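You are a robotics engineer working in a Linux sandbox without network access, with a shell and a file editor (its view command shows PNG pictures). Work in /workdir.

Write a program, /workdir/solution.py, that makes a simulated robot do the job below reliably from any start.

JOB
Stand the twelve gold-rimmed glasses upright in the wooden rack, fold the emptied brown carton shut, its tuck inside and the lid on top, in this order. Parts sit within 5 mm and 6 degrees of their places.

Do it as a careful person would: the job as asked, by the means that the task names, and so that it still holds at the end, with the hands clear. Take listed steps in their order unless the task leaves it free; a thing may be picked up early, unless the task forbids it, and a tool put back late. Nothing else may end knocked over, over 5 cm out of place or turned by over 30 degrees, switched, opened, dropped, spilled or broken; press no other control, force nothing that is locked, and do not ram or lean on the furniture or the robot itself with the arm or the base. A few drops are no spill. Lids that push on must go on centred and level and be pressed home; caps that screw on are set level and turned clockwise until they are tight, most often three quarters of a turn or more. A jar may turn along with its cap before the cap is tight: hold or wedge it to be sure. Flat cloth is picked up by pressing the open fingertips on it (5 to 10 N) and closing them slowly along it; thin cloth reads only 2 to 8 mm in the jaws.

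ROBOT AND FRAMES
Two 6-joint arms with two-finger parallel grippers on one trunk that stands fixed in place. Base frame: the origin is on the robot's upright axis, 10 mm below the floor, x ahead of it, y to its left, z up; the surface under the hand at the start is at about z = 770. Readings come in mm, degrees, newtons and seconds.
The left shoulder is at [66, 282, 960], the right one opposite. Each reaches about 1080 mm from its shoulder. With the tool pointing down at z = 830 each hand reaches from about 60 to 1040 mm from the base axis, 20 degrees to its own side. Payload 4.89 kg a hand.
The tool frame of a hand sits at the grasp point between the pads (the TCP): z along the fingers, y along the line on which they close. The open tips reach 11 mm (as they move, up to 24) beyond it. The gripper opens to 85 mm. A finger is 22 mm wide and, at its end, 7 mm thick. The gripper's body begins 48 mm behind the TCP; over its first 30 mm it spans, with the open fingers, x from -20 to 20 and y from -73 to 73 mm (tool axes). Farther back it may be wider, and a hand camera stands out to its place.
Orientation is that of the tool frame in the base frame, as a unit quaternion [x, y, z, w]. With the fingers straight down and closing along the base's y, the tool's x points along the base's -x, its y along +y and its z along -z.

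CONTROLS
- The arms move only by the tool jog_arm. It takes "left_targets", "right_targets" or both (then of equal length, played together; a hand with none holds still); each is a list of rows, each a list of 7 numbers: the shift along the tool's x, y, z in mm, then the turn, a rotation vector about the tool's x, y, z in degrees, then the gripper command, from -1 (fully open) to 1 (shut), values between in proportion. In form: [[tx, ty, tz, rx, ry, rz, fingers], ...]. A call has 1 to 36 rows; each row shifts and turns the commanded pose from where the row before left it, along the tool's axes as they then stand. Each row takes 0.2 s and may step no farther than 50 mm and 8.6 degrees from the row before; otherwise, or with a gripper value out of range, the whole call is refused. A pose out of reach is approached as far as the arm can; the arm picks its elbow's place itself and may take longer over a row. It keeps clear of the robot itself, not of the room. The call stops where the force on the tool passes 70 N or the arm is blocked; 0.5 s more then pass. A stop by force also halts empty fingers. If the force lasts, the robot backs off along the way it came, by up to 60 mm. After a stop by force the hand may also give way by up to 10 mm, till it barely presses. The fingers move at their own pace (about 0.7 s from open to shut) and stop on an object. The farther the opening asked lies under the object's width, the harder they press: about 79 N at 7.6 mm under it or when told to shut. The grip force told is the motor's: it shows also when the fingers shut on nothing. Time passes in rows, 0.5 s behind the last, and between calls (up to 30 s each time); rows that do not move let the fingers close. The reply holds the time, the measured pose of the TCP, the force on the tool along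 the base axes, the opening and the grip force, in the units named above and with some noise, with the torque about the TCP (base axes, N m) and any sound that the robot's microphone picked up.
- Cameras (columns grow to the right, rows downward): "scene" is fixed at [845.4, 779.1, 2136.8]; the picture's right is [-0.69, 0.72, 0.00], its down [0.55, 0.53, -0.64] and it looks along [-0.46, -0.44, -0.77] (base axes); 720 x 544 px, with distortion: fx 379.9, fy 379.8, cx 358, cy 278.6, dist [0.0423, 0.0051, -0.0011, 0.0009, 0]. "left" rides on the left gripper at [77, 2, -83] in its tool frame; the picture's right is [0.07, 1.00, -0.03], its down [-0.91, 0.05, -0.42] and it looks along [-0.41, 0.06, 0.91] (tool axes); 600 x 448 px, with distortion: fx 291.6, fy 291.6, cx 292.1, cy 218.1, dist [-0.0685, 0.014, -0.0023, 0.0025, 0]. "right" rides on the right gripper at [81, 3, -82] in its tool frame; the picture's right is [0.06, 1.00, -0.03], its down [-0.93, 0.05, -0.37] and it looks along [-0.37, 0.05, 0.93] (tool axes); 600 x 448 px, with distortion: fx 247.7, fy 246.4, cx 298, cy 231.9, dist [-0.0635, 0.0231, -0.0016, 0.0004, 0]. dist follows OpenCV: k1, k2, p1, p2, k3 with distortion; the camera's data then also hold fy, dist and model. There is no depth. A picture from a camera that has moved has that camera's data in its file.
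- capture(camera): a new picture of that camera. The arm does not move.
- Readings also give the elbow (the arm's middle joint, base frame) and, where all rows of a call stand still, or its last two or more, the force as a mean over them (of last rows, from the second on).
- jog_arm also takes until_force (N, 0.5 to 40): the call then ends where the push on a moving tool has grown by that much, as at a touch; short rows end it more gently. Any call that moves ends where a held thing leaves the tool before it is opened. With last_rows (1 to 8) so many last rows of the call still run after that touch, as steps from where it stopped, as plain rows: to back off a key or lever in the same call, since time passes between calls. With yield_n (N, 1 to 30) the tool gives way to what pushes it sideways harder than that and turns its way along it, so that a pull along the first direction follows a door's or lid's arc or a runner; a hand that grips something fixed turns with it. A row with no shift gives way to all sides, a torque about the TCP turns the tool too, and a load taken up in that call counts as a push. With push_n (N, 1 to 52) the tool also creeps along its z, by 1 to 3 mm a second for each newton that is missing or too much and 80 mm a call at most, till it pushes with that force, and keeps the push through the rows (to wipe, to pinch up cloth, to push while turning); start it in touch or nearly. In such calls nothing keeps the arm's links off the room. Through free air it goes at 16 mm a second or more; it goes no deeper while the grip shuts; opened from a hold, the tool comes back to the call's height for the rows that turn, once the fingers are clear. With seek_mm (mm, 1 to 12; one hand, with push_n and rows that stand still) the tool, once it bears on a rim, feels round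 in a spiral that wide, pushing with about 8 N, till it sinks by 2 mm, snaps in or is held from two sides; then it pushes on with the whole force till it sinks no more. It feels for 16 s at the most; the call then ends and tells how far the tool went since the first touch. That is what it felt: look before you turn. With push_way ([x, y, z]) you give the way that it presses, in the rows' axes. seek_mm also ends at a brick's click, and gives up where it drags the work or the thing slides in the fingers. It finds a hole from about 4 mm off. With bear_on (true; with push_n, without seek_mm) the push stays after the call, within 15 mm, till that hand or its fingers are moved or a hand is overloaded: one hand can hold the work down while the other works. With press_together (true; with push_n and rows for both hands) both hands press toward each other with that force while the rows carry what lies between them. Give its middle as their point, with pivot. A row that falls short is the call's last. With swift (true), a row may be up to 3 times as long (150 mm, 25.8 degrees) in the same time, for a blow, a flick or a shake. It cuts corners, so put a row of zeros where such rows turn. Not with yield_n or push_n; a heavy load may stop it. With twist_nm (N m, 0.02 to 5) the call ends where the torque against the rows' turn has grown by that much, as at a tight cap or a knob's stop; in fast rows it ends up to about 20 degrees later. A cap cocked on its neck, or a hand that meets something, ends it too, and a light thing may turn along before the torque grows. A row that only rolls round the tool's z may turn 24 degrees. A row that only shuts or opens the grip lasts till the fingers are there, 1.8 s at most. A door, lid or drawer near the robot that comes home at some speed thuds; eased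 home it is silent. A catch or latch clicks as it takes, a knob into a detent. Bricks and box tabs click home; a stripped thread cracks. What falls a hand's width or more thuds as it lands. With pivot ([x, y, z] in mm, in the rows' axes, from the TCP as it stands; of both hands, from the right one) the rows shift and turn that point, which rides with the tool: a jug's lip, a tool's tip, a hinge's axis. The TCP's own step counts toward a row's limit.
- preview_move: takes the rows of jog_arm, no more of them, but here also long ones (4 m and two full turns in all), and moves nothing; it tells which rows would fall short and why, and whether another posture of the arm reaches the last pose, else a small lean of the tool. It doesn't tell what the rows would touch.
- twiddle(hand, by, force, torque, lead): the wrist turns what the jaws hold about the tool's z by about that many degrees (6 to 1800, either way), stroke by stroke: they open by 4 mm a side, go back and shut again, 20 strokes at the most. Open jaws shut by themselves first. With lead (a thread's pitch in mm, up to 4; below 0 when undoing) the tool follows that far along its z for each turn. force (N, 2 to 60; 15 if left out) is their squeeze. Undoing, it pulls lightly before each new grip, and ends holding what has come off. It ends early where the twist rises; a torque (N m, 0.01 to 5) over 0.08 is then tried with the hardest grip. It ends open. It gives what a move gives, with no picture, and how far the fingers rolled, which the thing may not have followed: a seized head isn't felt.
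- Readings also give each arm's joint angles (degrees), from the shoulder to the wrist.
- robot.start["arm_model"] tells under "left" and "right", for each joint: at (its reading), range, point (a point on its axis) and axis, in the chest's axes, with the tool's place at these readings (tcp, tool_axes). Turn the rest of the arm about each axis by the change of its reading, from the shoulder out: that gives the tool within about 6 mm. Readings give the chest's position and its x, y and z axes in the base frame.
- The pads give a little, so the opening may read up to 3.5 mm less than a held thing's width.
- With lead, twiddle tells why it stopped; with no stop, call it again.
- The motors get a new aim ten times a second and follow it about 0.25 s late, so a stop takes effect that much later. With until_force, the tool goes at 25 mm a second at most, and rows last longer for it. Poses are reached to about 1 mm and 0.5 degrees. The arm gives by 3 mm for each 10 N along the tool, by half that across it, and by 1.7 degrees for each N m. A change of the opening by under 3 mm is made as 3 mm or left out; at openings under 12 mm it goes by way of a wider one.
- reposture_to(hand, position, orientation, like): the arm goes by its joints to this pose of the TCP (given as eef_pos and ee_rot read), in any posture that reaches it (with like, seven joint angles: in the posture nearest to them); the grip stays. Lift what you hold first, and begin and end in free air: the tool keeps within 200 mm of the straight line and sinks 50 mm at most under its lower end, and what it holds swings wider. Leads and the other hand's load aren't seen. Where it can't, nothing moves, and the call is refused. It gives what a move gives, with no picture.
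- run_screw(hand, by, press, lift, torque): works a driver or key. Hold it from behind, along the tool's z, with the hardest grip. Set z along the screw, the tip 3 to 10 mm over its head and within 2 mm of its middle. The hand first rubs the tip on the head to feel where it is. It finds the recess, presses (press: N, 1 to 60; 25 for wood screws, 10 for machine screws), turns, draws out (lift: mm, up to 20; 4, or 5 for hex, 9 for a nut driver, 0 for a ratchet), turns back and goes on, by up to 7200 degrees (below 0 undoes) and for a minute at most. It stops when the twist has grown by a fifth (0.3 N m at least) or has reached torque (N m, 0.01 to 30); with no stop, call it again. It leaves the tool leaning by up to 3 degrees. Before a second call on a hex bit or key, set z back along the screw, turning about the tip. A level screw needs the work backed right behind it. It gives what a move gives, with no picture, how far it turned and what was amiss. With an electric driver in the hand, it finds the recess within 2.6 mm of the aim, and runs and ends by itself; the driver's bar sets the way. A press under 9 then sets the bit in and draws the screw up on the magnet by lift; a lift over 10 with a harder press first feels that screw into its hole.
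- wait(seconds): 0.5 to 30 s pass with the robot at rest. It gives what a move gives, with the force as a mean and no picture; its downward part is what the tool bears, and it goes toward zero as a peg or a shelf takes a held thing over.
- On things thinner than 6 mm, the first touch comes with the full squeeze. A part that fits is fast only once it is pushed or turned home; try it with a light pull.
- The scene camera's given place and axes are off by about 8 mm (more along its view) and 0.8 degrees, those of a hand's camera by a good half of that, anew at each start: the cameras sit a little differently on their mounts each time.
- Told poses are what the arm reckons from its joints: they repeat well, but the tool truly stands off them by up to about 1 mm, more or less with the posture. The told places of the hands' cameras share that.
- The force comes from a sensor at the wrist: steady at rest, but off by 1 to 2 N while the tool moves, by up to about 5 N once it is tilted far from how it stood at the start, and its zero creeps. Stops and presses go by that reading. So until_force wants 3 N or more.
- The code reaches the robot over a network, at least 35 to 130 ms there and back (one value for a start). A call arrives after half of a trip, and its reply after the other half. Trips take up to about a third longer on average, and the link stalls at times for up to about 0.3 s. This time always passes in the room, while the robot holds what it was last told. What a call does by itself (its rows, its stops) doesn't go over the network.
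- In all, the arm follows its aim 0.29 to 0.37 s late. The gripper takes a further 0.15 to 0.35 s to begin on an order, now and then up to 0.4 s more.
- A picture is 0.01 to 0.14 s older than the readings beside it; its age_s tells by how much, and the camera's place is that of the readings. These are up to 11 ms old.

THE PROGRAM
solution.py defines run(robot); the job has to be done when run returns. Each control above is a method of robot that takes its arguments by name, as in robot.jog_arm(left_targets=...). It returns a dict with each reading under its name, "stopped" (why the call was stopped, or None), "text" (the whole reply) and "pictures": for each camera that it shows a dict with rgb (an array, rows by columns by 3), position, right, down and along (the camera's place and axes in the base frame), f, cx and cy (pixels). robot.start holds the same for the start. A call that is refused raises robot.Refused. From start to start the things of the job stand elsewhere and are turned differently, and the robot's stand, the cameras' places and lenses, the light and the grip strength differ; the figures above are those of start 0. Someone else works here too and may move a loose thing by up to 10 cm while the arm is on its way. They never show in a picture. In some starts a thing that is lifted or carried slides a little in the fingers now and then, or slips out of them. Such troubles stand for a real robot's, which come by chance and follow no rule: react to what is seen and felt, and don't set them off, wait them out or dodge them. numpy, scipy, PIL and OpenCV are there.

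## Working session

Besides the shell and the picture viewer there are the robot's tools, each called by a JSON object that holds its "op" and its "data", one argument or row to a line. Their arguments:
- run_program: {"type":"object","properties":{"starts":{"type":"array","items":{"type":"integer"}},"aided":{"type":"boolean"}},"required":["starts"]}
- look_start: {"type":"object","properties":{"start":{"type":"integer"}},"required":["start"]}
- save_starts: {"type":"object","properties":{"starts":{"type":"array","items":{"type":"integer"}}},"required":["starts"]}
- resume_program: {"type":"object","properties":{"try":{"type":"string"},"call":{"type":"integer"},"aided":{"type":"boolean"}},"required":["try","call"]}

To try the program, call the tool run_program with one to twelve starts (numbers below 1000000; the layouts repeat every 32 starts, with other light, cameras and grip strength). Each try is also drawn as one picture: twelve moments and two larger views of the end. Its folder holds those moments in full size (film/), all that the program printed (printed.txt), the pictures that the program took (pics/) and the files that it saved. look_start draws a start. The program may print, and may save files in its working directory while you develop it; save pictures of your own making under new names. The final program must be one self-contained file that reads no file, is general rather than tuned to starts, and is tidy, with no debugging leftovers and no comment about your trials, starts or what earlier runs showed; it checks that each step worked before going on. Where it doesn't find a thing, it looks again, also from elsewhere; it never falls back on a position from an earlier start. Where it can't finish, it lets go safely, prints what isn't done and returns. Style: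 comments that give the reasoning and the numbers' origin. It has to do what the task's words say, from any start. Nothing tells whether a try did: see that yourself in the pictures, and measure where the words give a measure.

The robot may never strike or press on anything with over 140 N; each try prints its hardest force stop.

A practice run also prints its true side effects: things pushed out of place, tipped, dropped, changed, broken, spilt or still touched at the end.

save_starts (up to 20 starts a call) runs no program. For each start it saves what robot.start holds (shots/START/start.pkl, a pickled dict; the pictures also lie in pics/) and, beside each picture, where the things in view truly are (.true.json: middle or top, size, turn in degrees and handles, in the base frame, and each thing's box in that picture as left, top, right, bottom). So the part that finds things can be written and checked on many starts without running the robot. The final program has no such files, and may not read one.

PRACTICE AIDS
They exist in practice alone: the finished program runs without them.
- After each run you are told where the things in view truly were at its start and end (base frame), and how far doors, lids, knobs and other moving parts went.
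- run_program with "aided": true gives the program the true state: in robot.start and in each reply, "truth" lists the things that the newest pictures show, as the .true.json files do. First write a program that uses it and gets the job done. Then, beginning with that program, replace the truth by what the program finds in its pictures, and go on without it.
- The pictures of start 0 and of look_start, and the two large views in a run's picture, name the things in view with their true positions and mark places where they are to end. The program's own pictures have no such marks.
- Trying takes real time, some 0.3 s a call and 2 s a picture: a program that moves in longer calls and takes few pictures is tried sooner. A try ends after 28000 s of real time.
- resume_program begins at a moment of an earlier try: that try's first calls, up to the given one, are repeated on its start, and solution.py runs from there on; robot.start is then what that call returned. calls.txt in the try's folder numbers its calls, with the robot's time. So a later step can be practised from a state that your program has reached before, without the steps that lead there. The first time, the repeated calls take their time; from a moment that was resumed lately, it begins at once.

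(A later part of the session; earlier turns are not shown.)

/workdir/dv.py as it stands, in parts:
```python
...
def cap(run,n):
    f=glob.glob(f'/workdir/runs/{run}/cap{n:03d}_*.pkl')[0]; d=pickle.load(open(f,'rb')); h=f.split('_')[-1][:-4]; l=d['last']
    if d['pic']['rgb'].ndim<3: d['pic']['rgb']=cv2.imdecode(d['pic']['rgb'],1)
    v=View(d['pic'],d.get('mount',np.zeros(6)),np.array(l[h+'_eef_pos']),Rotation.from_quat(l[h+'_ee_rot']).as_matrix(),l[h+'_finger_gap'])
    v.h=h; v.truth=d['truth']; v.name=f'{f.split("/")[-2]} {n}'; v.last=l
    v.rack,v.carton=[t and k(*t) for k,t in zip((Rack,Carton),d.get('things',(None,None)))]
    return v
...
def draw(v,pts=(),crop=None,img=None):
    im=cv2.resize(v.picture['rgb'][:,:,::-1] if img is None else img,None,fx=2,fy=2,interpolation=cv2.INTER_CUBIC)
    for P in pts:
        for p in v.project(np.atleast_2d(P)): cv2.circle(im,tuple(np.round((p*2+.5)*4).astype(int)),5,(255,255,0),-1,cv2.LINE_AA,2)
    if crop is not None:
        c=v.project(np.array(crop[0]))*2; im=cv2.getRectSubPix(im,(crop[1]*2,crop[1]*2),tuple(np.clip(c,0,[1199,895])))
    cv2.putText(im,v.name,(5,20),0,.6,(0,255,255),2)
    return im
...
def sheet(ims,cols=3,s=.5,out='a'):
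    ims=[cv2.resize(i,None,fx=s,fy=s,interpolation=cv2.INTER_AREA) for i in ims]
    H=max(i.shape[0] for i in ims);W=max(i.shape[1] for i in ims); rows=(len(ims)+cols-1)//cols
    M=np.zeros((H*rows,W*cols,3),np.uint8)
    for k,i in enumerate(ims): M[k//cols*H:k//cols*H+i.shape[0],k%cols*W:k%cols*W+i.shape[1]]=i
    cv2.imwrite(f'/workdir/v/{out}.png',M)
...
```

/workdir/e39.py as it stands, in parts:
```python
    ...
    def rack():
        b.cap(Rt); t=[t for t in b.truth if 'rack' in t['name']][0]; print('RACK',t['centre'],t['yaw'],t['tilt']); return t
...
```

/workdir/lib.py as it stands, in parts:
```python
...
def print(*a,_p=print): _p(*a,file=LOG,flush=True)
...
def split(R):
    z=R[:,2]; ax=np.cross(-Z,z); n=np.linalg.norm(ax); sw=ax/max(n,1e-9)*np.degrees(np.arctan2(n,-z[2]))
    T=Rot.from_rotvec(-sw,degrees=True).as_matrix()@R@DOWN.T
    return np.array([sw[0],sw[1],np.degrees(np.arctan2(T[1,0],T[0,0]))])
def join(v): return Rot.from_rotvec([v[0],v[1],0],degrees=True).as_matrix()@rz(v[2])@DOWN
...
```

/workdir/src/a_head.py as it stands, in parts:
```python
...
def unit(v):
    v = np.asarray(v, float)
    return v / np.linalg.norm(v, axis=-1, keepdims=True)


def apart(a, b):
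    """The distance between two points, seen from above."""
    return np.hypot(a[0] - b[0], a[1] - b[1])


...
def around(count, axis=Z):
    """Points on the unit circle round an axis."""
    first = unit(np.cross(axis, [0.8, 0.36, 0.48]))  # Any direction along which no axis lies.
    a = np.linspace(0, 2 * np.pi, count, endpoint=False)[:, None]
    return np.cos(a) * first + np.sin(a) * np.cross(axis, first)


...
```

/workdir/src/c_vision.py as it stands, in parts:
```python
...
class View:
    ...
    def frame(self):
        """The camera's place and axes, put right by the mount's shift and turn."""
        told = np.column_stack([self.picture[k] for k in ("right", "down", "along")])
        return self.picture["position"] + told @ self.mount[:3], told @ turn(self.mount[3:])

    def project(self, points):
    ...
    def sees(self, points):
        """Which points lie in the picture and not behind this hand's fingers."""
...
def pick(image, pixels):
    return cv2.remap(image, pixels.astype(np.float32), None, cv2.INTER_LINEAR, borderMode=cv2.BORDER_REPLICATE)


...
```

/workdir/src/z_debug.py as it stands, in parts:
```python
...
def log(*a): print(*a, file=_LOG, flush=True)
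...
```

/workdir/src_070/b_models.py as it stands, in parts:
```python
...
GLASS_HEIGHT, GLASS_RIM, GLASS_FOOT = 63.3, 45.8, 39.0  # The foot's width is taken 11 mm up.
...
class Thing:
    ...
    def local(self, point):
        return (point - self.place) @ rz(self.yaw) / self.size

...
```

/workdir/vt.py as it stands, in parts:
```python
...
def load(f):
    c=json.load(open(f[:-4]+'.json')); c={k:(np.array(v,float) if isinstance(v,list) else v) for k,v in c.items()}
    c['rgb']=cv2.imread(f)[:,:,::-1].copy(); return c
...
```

View /workdir/v/a.png

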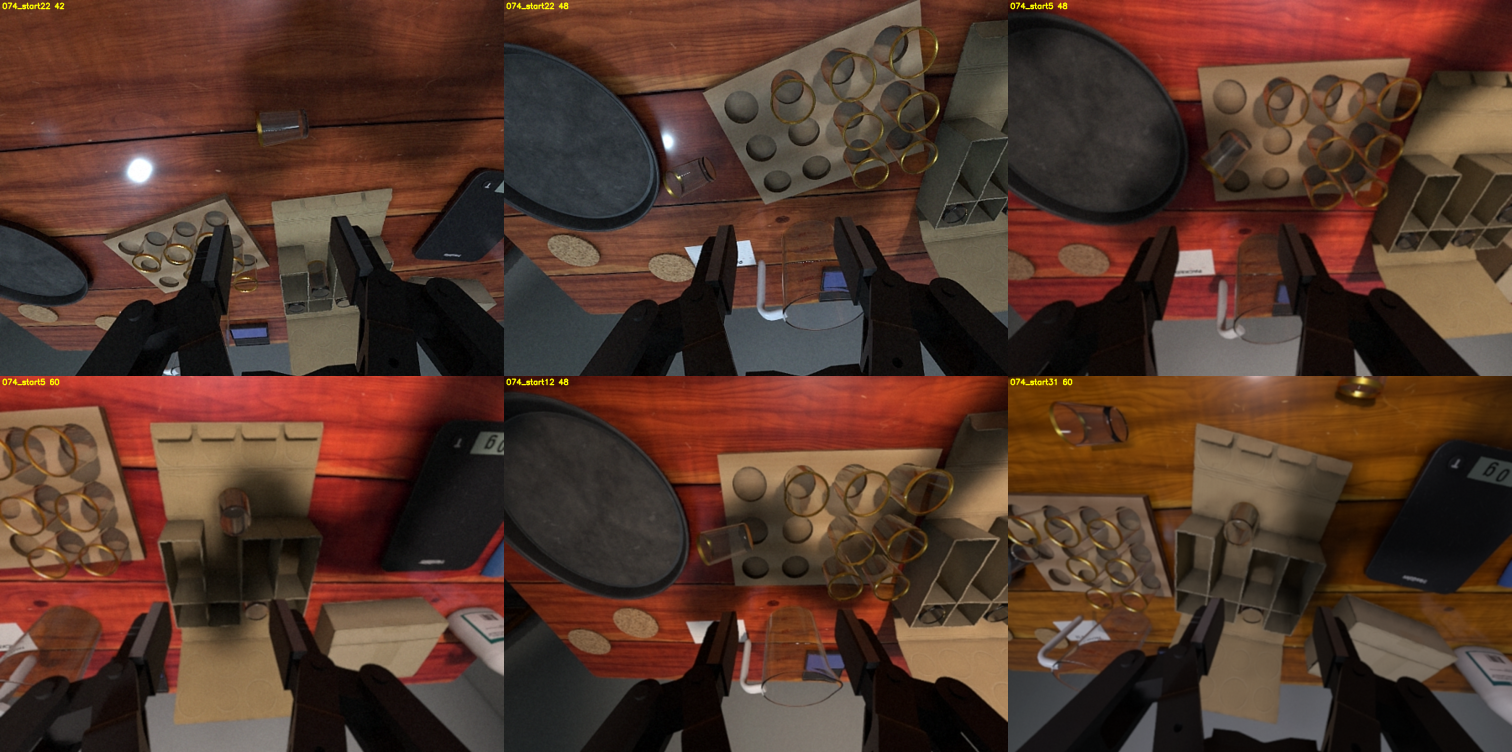

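```bash
cd /workdir && cat > t32.py <<'E'
from dv import *
def sets(pat='074_*'):
    for d in sorted(glob.glob('runs/'+pat)):
        r=d[5:]
        for k,l in enumerate(l for l in open(d+'/log.txt') if l.startswith('VIEWS')):
            n=int(l.split()[1]); mid=np.array(eval(l.split(None,2)[2]))
            vs=[cap(r,n+i) for i in range(4)]
            known=pickle.load(open(glob.glob(f'{d}/cap{n:03d}_*')[0],'rb'))['known']
            tr={tuple(t['centre']):t for v in vs for t in v.truth if 'shot' in t['name']}
            s=vs[0].rack.size
            st=[t for c,t in tr.items() if not any(apart(c,p)<9 and abs(abs(c[2]-p[2])-31.6*s)<5 for p,_ in known) and max(abs(np.array(c)-mid)[:2])<130]
            yield r,k,vs,mid,s,known,st
if __name__=='__main__':
    ims=[]
    for r,k,vs,mid,s,known,st in sets():
        print(r,k,[(t['centre'],t['tilt']) for t in st])
        if st and (r,k) in (('074_start22',1),('074_start5',2),('074_start5',4),('074_start31',1),('074_start22',3)) or (r,k)==('074_start5',0):
            c=np.array(st[0]['centre']) if st else known[1][0]
            for v in vs:
                ims.append(draw(v,crop=(c,90)))
            for v in vs:
                g=cv2.morphologyEx(v.gold,cv2.MORPH_TOPHAT,cv2.getStructuringElement(cv2.MORPH_ELLIPSE,(9,9)))
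                ims.append(draw(v,crop=(c,90),img=np.uint8(np.clip(g[:,:,[0,0,1]]/.4,0,1)*255)))
    sheet(ims,8,.9)
E
python3 t32.py
```

```text
074_start12 0 []
074_start12 1 [([479.0, 57.0, 788.0], 86)]
074_start12 2 [([712.0, -184.0, 807.0], 86)]
074_start12 3 []
074_start12 4 [([681.0, 211.0, 803.0], 180)]
074_start22 0 []
074_start22 1 [([476.0, 79.0, 774.0], 86)]
074_start22 2 [([776.0, -288.0, 774.0], 86)]
074_start22 3 [([547.0, 237.0, 785.0], 180)]
074_start22 4 [([695.0, 158.0, 787.0], 180)]
074_start31 0 []
074_start31 1 [([480.0, 63.0, 777.0], 86)]
074_start31 2 [([688.0, -163.0, 795.0], 86)]
074_start31 3 [([407.0, 389.0, 777.0], 86)]
074_start31 4 [([600.0, 255.0, 792.0], 180)]
074_start5 0 []
074_start5 1 [([474.0, 67.0, 789.0], 86)]
074_start5 2 [([690.0, -212.0, 804.0], 65)]
074_start5 3 [([493.0, 230.0, 789.0], 86)]
074_start5 4 [([686.0, 148.0, 803.0], 180)]
```

View /workdir/v/a.png

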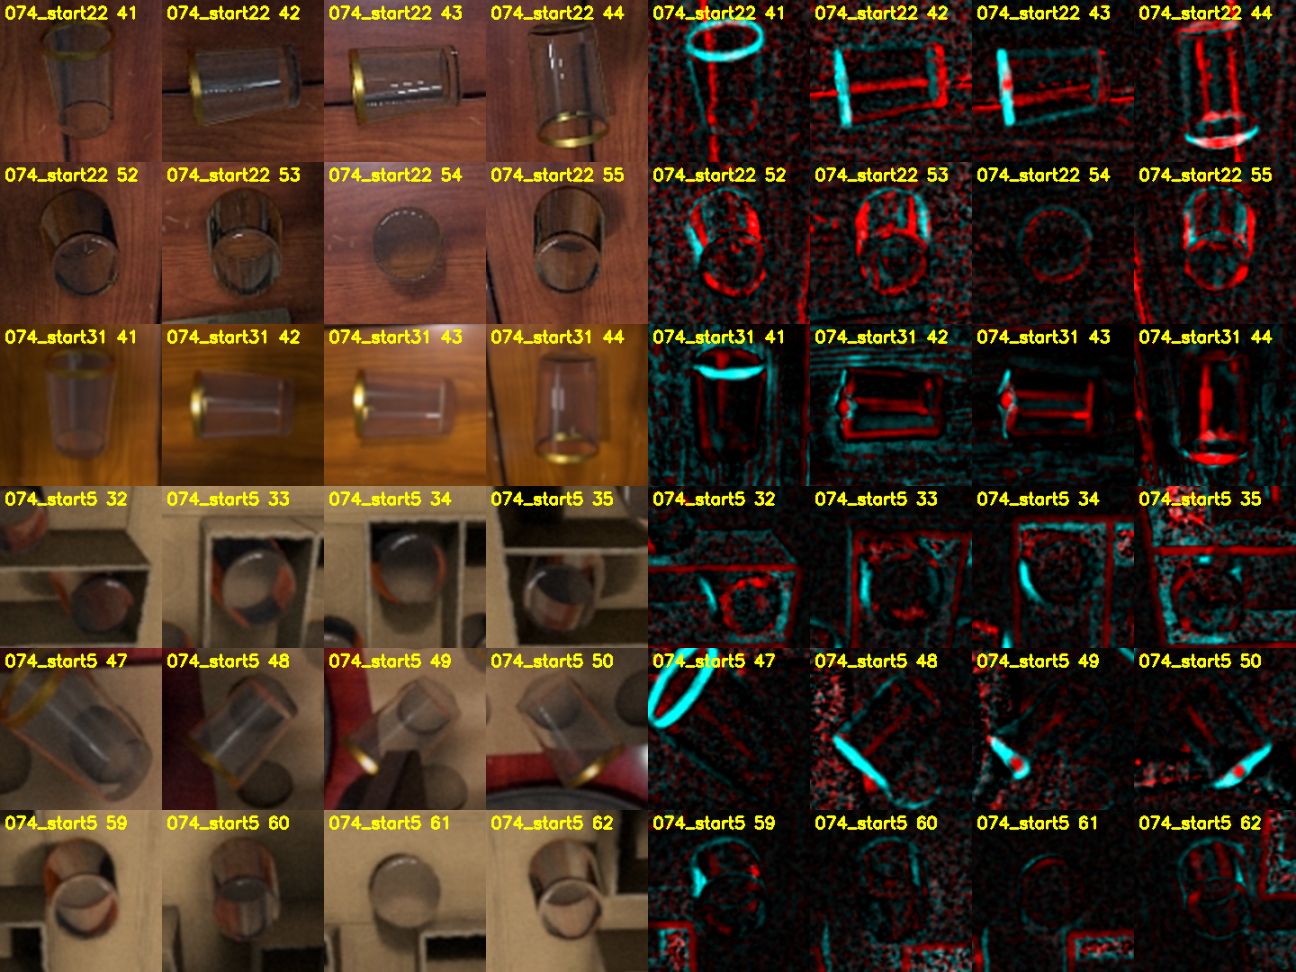

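```bash
cd /workdir && cat > t33.py <<'E'
from t32 import *
EPS,OFF,S0,SC,SF=[float(x) for x in os.environ.get('P','.02 15 .8 2.2 1.0').split()]
def edge_field(view):
    logs=np.log(cv2.GaussianBlur(view.picture['rgb'].astype(np.float32),None,S0)+OFF)
    gy,gx=np.gradient(logs,axis=(0,1))
    return np.dstack([(gy*gy-gx*gx).sum(2),(-2*gx*gy).sum(2)])/((gx*gx+gy*gy).sum(2,keepdims=True)+EPS**2)
A=np.linspace(0,2*np.pi,13); T=np.linspace(-1,1,5)
def chains():
    h=GLASS_HEIGHT/2; r=lambda t:20.6+2.1*t
    ch=[np.c_[r(t)*np.cos(A),r(t)*np.sin(A),0*A+t*(h-.7)] for t in (-1,1)]+[np.c_[s*r(T),0*T,h*T] for s in (-1,1)]
    return np.vstack([c[:-1] for c in ch]),np.vstack([c[1:] for c in ch])
C0,C1=chains(); MID=(C0+C1)/2; MID[:24,:2]/=np.cos(np.pi/12); TAN=C1-C0
def score(views,fields,c,a,size,parts=False):
    tot=0;n=0
    for v,f in zip(views,fields):
        p=unit(np.cross(a,c-v.frame()[0])); B=size*np.stack([p,np.cross(a,p),a],1)
        P=c[:,None]+MID@B; px=v.project(P); d=(v.project(P+TAN@B)-px)@[1,1j]
        e=(pick(f,px)@[1,1j]*np.conj(d*d)).real/(abs(d)+1e-6)
        s=v.sees(c); tot=tot+s*e.sum(1)/abs(d).sum(1); n=n+s
    return tot/np.maximum(n,3)
def find(views,mid,size,known,things):
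    F=[edge_field(v) for v in views]; coarse=[cv2.GaussianBlur(f,None,SC) for f in F]; fine=[cv2.GaussianBlur(f,None,SF) for f in F]
    st=np.arange(-135,136,5.); g=(mid+st[:,None,None]*X+st[:,None]*Y).reshape(-1,3)
    G=[g]+[g[np.all(abs(t.local(g)[:,:2])<t.half,1)]+top*size*Z for t,top in things]; g=np.vstack(G)
    out=[]
    for a in [Z,-Z,*around(32)[:16]]:
        c=g+size*(20.6+11*abs(a[2]))*Z
        c=c[np.linalg.norm(c[:,None]-known,axis=2).min(1)>36*size]; aa=np.tile(a,(len(c),1))
        out.append(np.c_[score(views,coarse,c,aa,size),c,aa])
    out=np.vstack(out); out=out[np.argsort(-out[:,0])]
    seeds=[]
    for _ in range(10):
        seeds+= [out[0,1:],out[0,1:]*[1,1,1,-1,-1,-1]]; out=out[(np.linalg.norm(out[:,1:4]-out[0,1:4],axis=1)>15)|(abs(out[:,4:]@out[0,4:])<.8)]
    rng=np.random.default_rng(0); res=[]
    for s in seeds:
        for sg in np.geomspace(5,.3,14):
            t=s+sg*rng.normal(size=(100,6))*[1,1,1,.035,.035,.035]; t[0]=s; t[:,3:]=unit(t[:,3:])
            q=score(views,coarse if sg>2 else fine,t[:,:3],t[:,3:],size)*(np.linalg.norm(t[:,None,:3]-known,axis=2).min(1)>36*size); s=t[q.argmax()]
        res.append((q.max(),s))
    return sorted(res,key=lambda r:-r[0])
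if __name__=='__main__':
  for r,k,vs,mid,s,known,st in sets():
    kn=[p+(31.6*s if p[2]<mid[2]+20 else -31.6*s)*Z for p,_ in known]
    if k==0: c=kn.pop({'5':0,'2':2,'1':5}[r[-1]]); tilt=180
    elif st: c=np.array(st[0]['centre']); tilt=st[0]['tilt']
    else: c=np.zeros(3); tilt=0
    t=time.time(); res=find(vs,mid,s,np.array(kn),((vs[0].rack,18),(vs[0].carton,65.3)))
    good=[x for x in res if np.linalg.norm(x[1][:3]-c)<10]; bad=[x for x in res if np.linalg.norm(x[1][:3]-c)>40]
    flip=[x for x in good if x[1][3:]@good[0][1][3:]<0]
    print(r[9:],k,tilt,'true',good and (round(good[0][0],2).item(),(good[0][1][:3]-c).round(1),round(np.degrees(np.arccos(good[0][1][5])))),'flip',flip and round(flip[0][0],2),'top %.2f'%res[0][0],'false',bad and round(bad[0][0],2),'%.0fs'%(time.time()-t))
E
python3 t33.py
```

```text
12 0 180 true (0.5, array([-0.6,  0.5, -1.8]), 178) flip 0.45 top 0.50 false 0.46 1s
12 1 86 true (0.54, array([-0.1, -1.4,  0. ]), 85) flip 0.42 top 0.54 false 0.33 1s
12 2 86 true (0.58, array([ 1.2,  0. , -7.8]), 88) flip 0.49 top 0.58 false 0.5 1s
12 3 0 true [] flip [] top 0.39 false 0.39 1s
12 4 180 true (0.68, array([-1.4, -0.2, -0.6]), 178) flip [] top 0.68 false 0.43 2s
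22 0 180 true (0.53, array([-0.8,  0.7, -0.9]), 178) flip 0.41 top 0.53 false 0.49 1s
22 1 86 true (0.55, array([-0.4, -1. , -0.3]), 86) flip 0.39 top 0.55 false 0.32 1s
22 2 86 true (0.57, array([ 0.1, -1.2,  0.2]), 83) flip 0.44 top 0.57 false 0.44 1s
22 3 180 true (0.61, array([ 0.2,  0.4, -2.8]), 180) flip 0.34 top 0.61 false 0.39 1s
22 4 180 true (0.67, array([0.3, 0.2, 0.3]), 179) flip 0.46 top 0.67 false 0.49 1s
31 0 180 true (0.45, array([-1. , -1.2,  0.5]), 179) flip 0.41 top 0.55 false 0.55 1s
31 1 86 true (0.6, array([-0.6,  0.7,  3.7]), 90) flip 0.5 top 0.60 false 0.44 1s
31 2 86 true (0.56, array([ 0.3, -0.5,  2.2]), 86) flip 0.48 top 0.57 false 0.57 1s
31 3 86 true (0.44, array([ 4.6, -1. ,  4.2]), 82) flip 0.37 top 0.44 false 0.41 1s
31 4 180 true (0.61, array([-0.1,  0. , -1.9]), 179) flip [] top 0.61 false 0.47 2s
5 0 180 true (0.59, array([ 0. , -0.8, -1.1]), 179) flip [] top 0.59 false 0.48 1s
5 1 86 true (0.55, array([-0.6, -0.9,  0.9]), 88) flip 0.45 top 0.55 false 0.35 1s
5 2 65 true (0.44, array([ 1.1, -0.8,  1.4]), 60) flip 0.43 top 0.44 false 0.42 1s
5 3 86 true (0.41, array([ 1.8, -0.5, -1.2]), 93) flip [] top 0.47 false 0.43 1s
5 4 180 true (0.67, array([-1.2, -0. , -0.6]), 179) flip [] top 0.67 false 0.49 1s
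```

```bash
cd /workdir && cat > t34.py <<'E'
import t33
from t33 import *
DATA=list(sets(os.environ.get('D','074_*')))
def make(eps,off,s0,sub,mode,lam,gold=0):
    def edge_field(view):
        logs=np.log(cv2.GaussianBlur(view.picture['rgb'].astype(np.float32),None,s0)+off)
        gy,gx=np.gradient(logs,axis=(0,1))
        f=np.dstack([(gy*gy-gx*gx).sum(2),(-2*gx*gy).sum(2)])/((gx*gx+gy*gy).sum(2,keepdims=True)+eps**2)
        return f-sub*cv2.GaussianBlur(f,None,6)
    def score(views,fields,c,a,size):
        E=[];W=[]
        for v,f in zip(views,fields):
            p=unit(np.cross(a,c-v.frame()[0])); B=size*np.stack([p,np.cross(a,p),a],1)
            P=c[:,None]+MID@B; px=v.project(P); d=(v.project(P+TAN@B)-px)@[1,1j]
            g=pick(f,px)@[1,1j]; z=g*np.conj(d*d)/(abs(d)**2+1e-6)
            e=z.real
            if 's' in mode: e=z.real-.7*abs(z.imag)
            E.append(e); W.append(abs(d)*(v.sees(c)[:,None]+1e-6))
        E=np.array(E);W=np.array(W); m=(E*W).sum((0,2))/W.sum((0,2)); n=(W.sum(2)>1).sum(0)
        if 'p' in mode: m=m-lam*np.sqrt((W*(E-m[:,None])**2).sum((0,2))/W.sum((0,2)))
        if 'v' in mode: m=m-lam*np.sqrt((W.sum(2)*((E*W).sum(2)/W.sum(2)-m)**2).sum(0)/W.sum((0,2)))
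        return m*np.minimum(n/3,1)
    t33.edge_field,t33.score=edge_field,score
def ev():
    M=[]
    for r,k,vs,mid,s,known,st in DATA:
        kn=[p+(31.6*s if p[2]<mid[2]+20 else -31.6*s)*Z for p,_ in known]
        if k==0: c=kn.pop({'5':0,'2':2,'1':5}[r[-1]])
        elif st: c=np.array(st[0]['centre'])
        else: continue
        res=t33.find(vs,mid,s,np.array(kn),((vs[0].rack,18),(vs[0].carton,65.3)))
        M.append((max([x[0] for x in res if np.linalg.norm(x[1][:3]-c)<10],default=0),max([x[0] for x in res if np.linalg.norm(x[1][:3]-c)>12],default=0)))
    M=np.array(M); return ' '.join('%2.0f/%2.0f'%tuple(m*100) for m in M)+' | %.3f %d'%(np.mean(M[:,0]-M[:,1])/M[:,0].mean(),(M[:,0]<M[:,1]).sum())
if __name__=='__main__':
    for p in eval(sys.argv[1]): make(*p); print(p,ev(),flush=True)
E
(python3 t34.py "[(.02,15,.8,0,'s',0),(.02,15,.8,1,'',0),(.02,15,.8,0,'p',.5),(.01,15,.8,0,'',0),(.02,15,.5,0,'',0)]" > /tmp/a.txt &
python3 t34.py "[(.02,15,.8,0,'v',1),(.01,15,.8,.5,'sp',.3),(.01,50,.8,0,'s',0),(.005,50,.8,0,'s',0),(.04,15,.8,0,'',0)]" > /tmp/b.txt; wait); cat /tmp/a.txt /tmp/b.txt
```

```text
(0.02, 15, 0.8, 0, 's', 0) 34/30 38/17 45/39 53/27 39/40 39/16 43/22 49/25 55/34 23/38 44/25 39/30 27/26 44/32 41/31 42/19 29/26 30/26 52/35 | 0.298 2
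(0.02, 15, 0.8, 1, '', 0) 29/27 35/24 37/26 46/25 32/34 36/18 45/27 40/26 40/28 29/27 38/29 39/30 28/29 42/27 36/24 36/30  0/26 28/26 43/28 | 0.224 3
(0.02, 15, 0.8, 0, 'p', 0.5) 30/22 35/12 44/28 51/20 35/31 40/10 42/18 44/18 50/25 25/33 41/19 40/39 25/20 43/30 44/26 38/29 26/25  0/29 50/26 | 0.346 2
(0.01, 15, 0.8, 0, '', 0) 51/48 55/34 61/51 70/45 54/54 56/33 58/41 62/40 68/49 46/56 61/47 58/55 46/42 63/50 61/49 57/49 48/45  0/50 68/51 | 0.148 3
(0.02, 15, 0.5, 0, '', 0) 47/45 51/32 56/46 66/41 47/43 47/28 53/34 54/34 62/44 45/55 58/41 56/45 43/41 61/46 57/44 54/31 45/41 49/39 64/49 | 0.234 1
(0.02, 15, 0.8, 0, 'v', 1) 44/37 50/32 55/48 63/38 43/47 53/28 50/39 58/37 65/45 41/46 56/39 53/41 42/38 60/46 47/43 51/29 39/42  0/48 60/44 | 0.176 4
(0.01, 15, 0.8, 0.5, 'sp', 0.3) 14/ 9 20/ 2 25/13 34/ 4 18/14 23/ 2 29/ 7 30/ 9 32/13  7/13 24/ 7 22/10  9/ 6 24/10 21/10 19/12  0/ 7  9/ 9 31/13 | 0.565 3
(0.01, 50, 0.8, 0, 's', 0) 35/28 40/18 46/38 54/28 40/40 40/16 44/22 50/26 56/35 23/39 43/25 40/31 27/25 45/32 41/31 43/19 29/25 31/27 53/37 | 0.307 2
(0.005, 50, 0.8, 0, 's', 0) 36/31 41/17 47/39 54/25 40/40 40/17 45/21 51/26 57/35 24/40 42/26 42/32 28/24 45/31 42/32 43/17 31/25 32/27 53/37 | 0.315 2
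(0.04, 15, 0.8, 0, '', 0) 46/43 49/30 55/46 65/40 50/51 50/27 54/35 57/37 64/47 41/52 55/40 51/41 37/39 57/40 57/44 51/44 37/38 37/43 63/47 | 0.195 5
```

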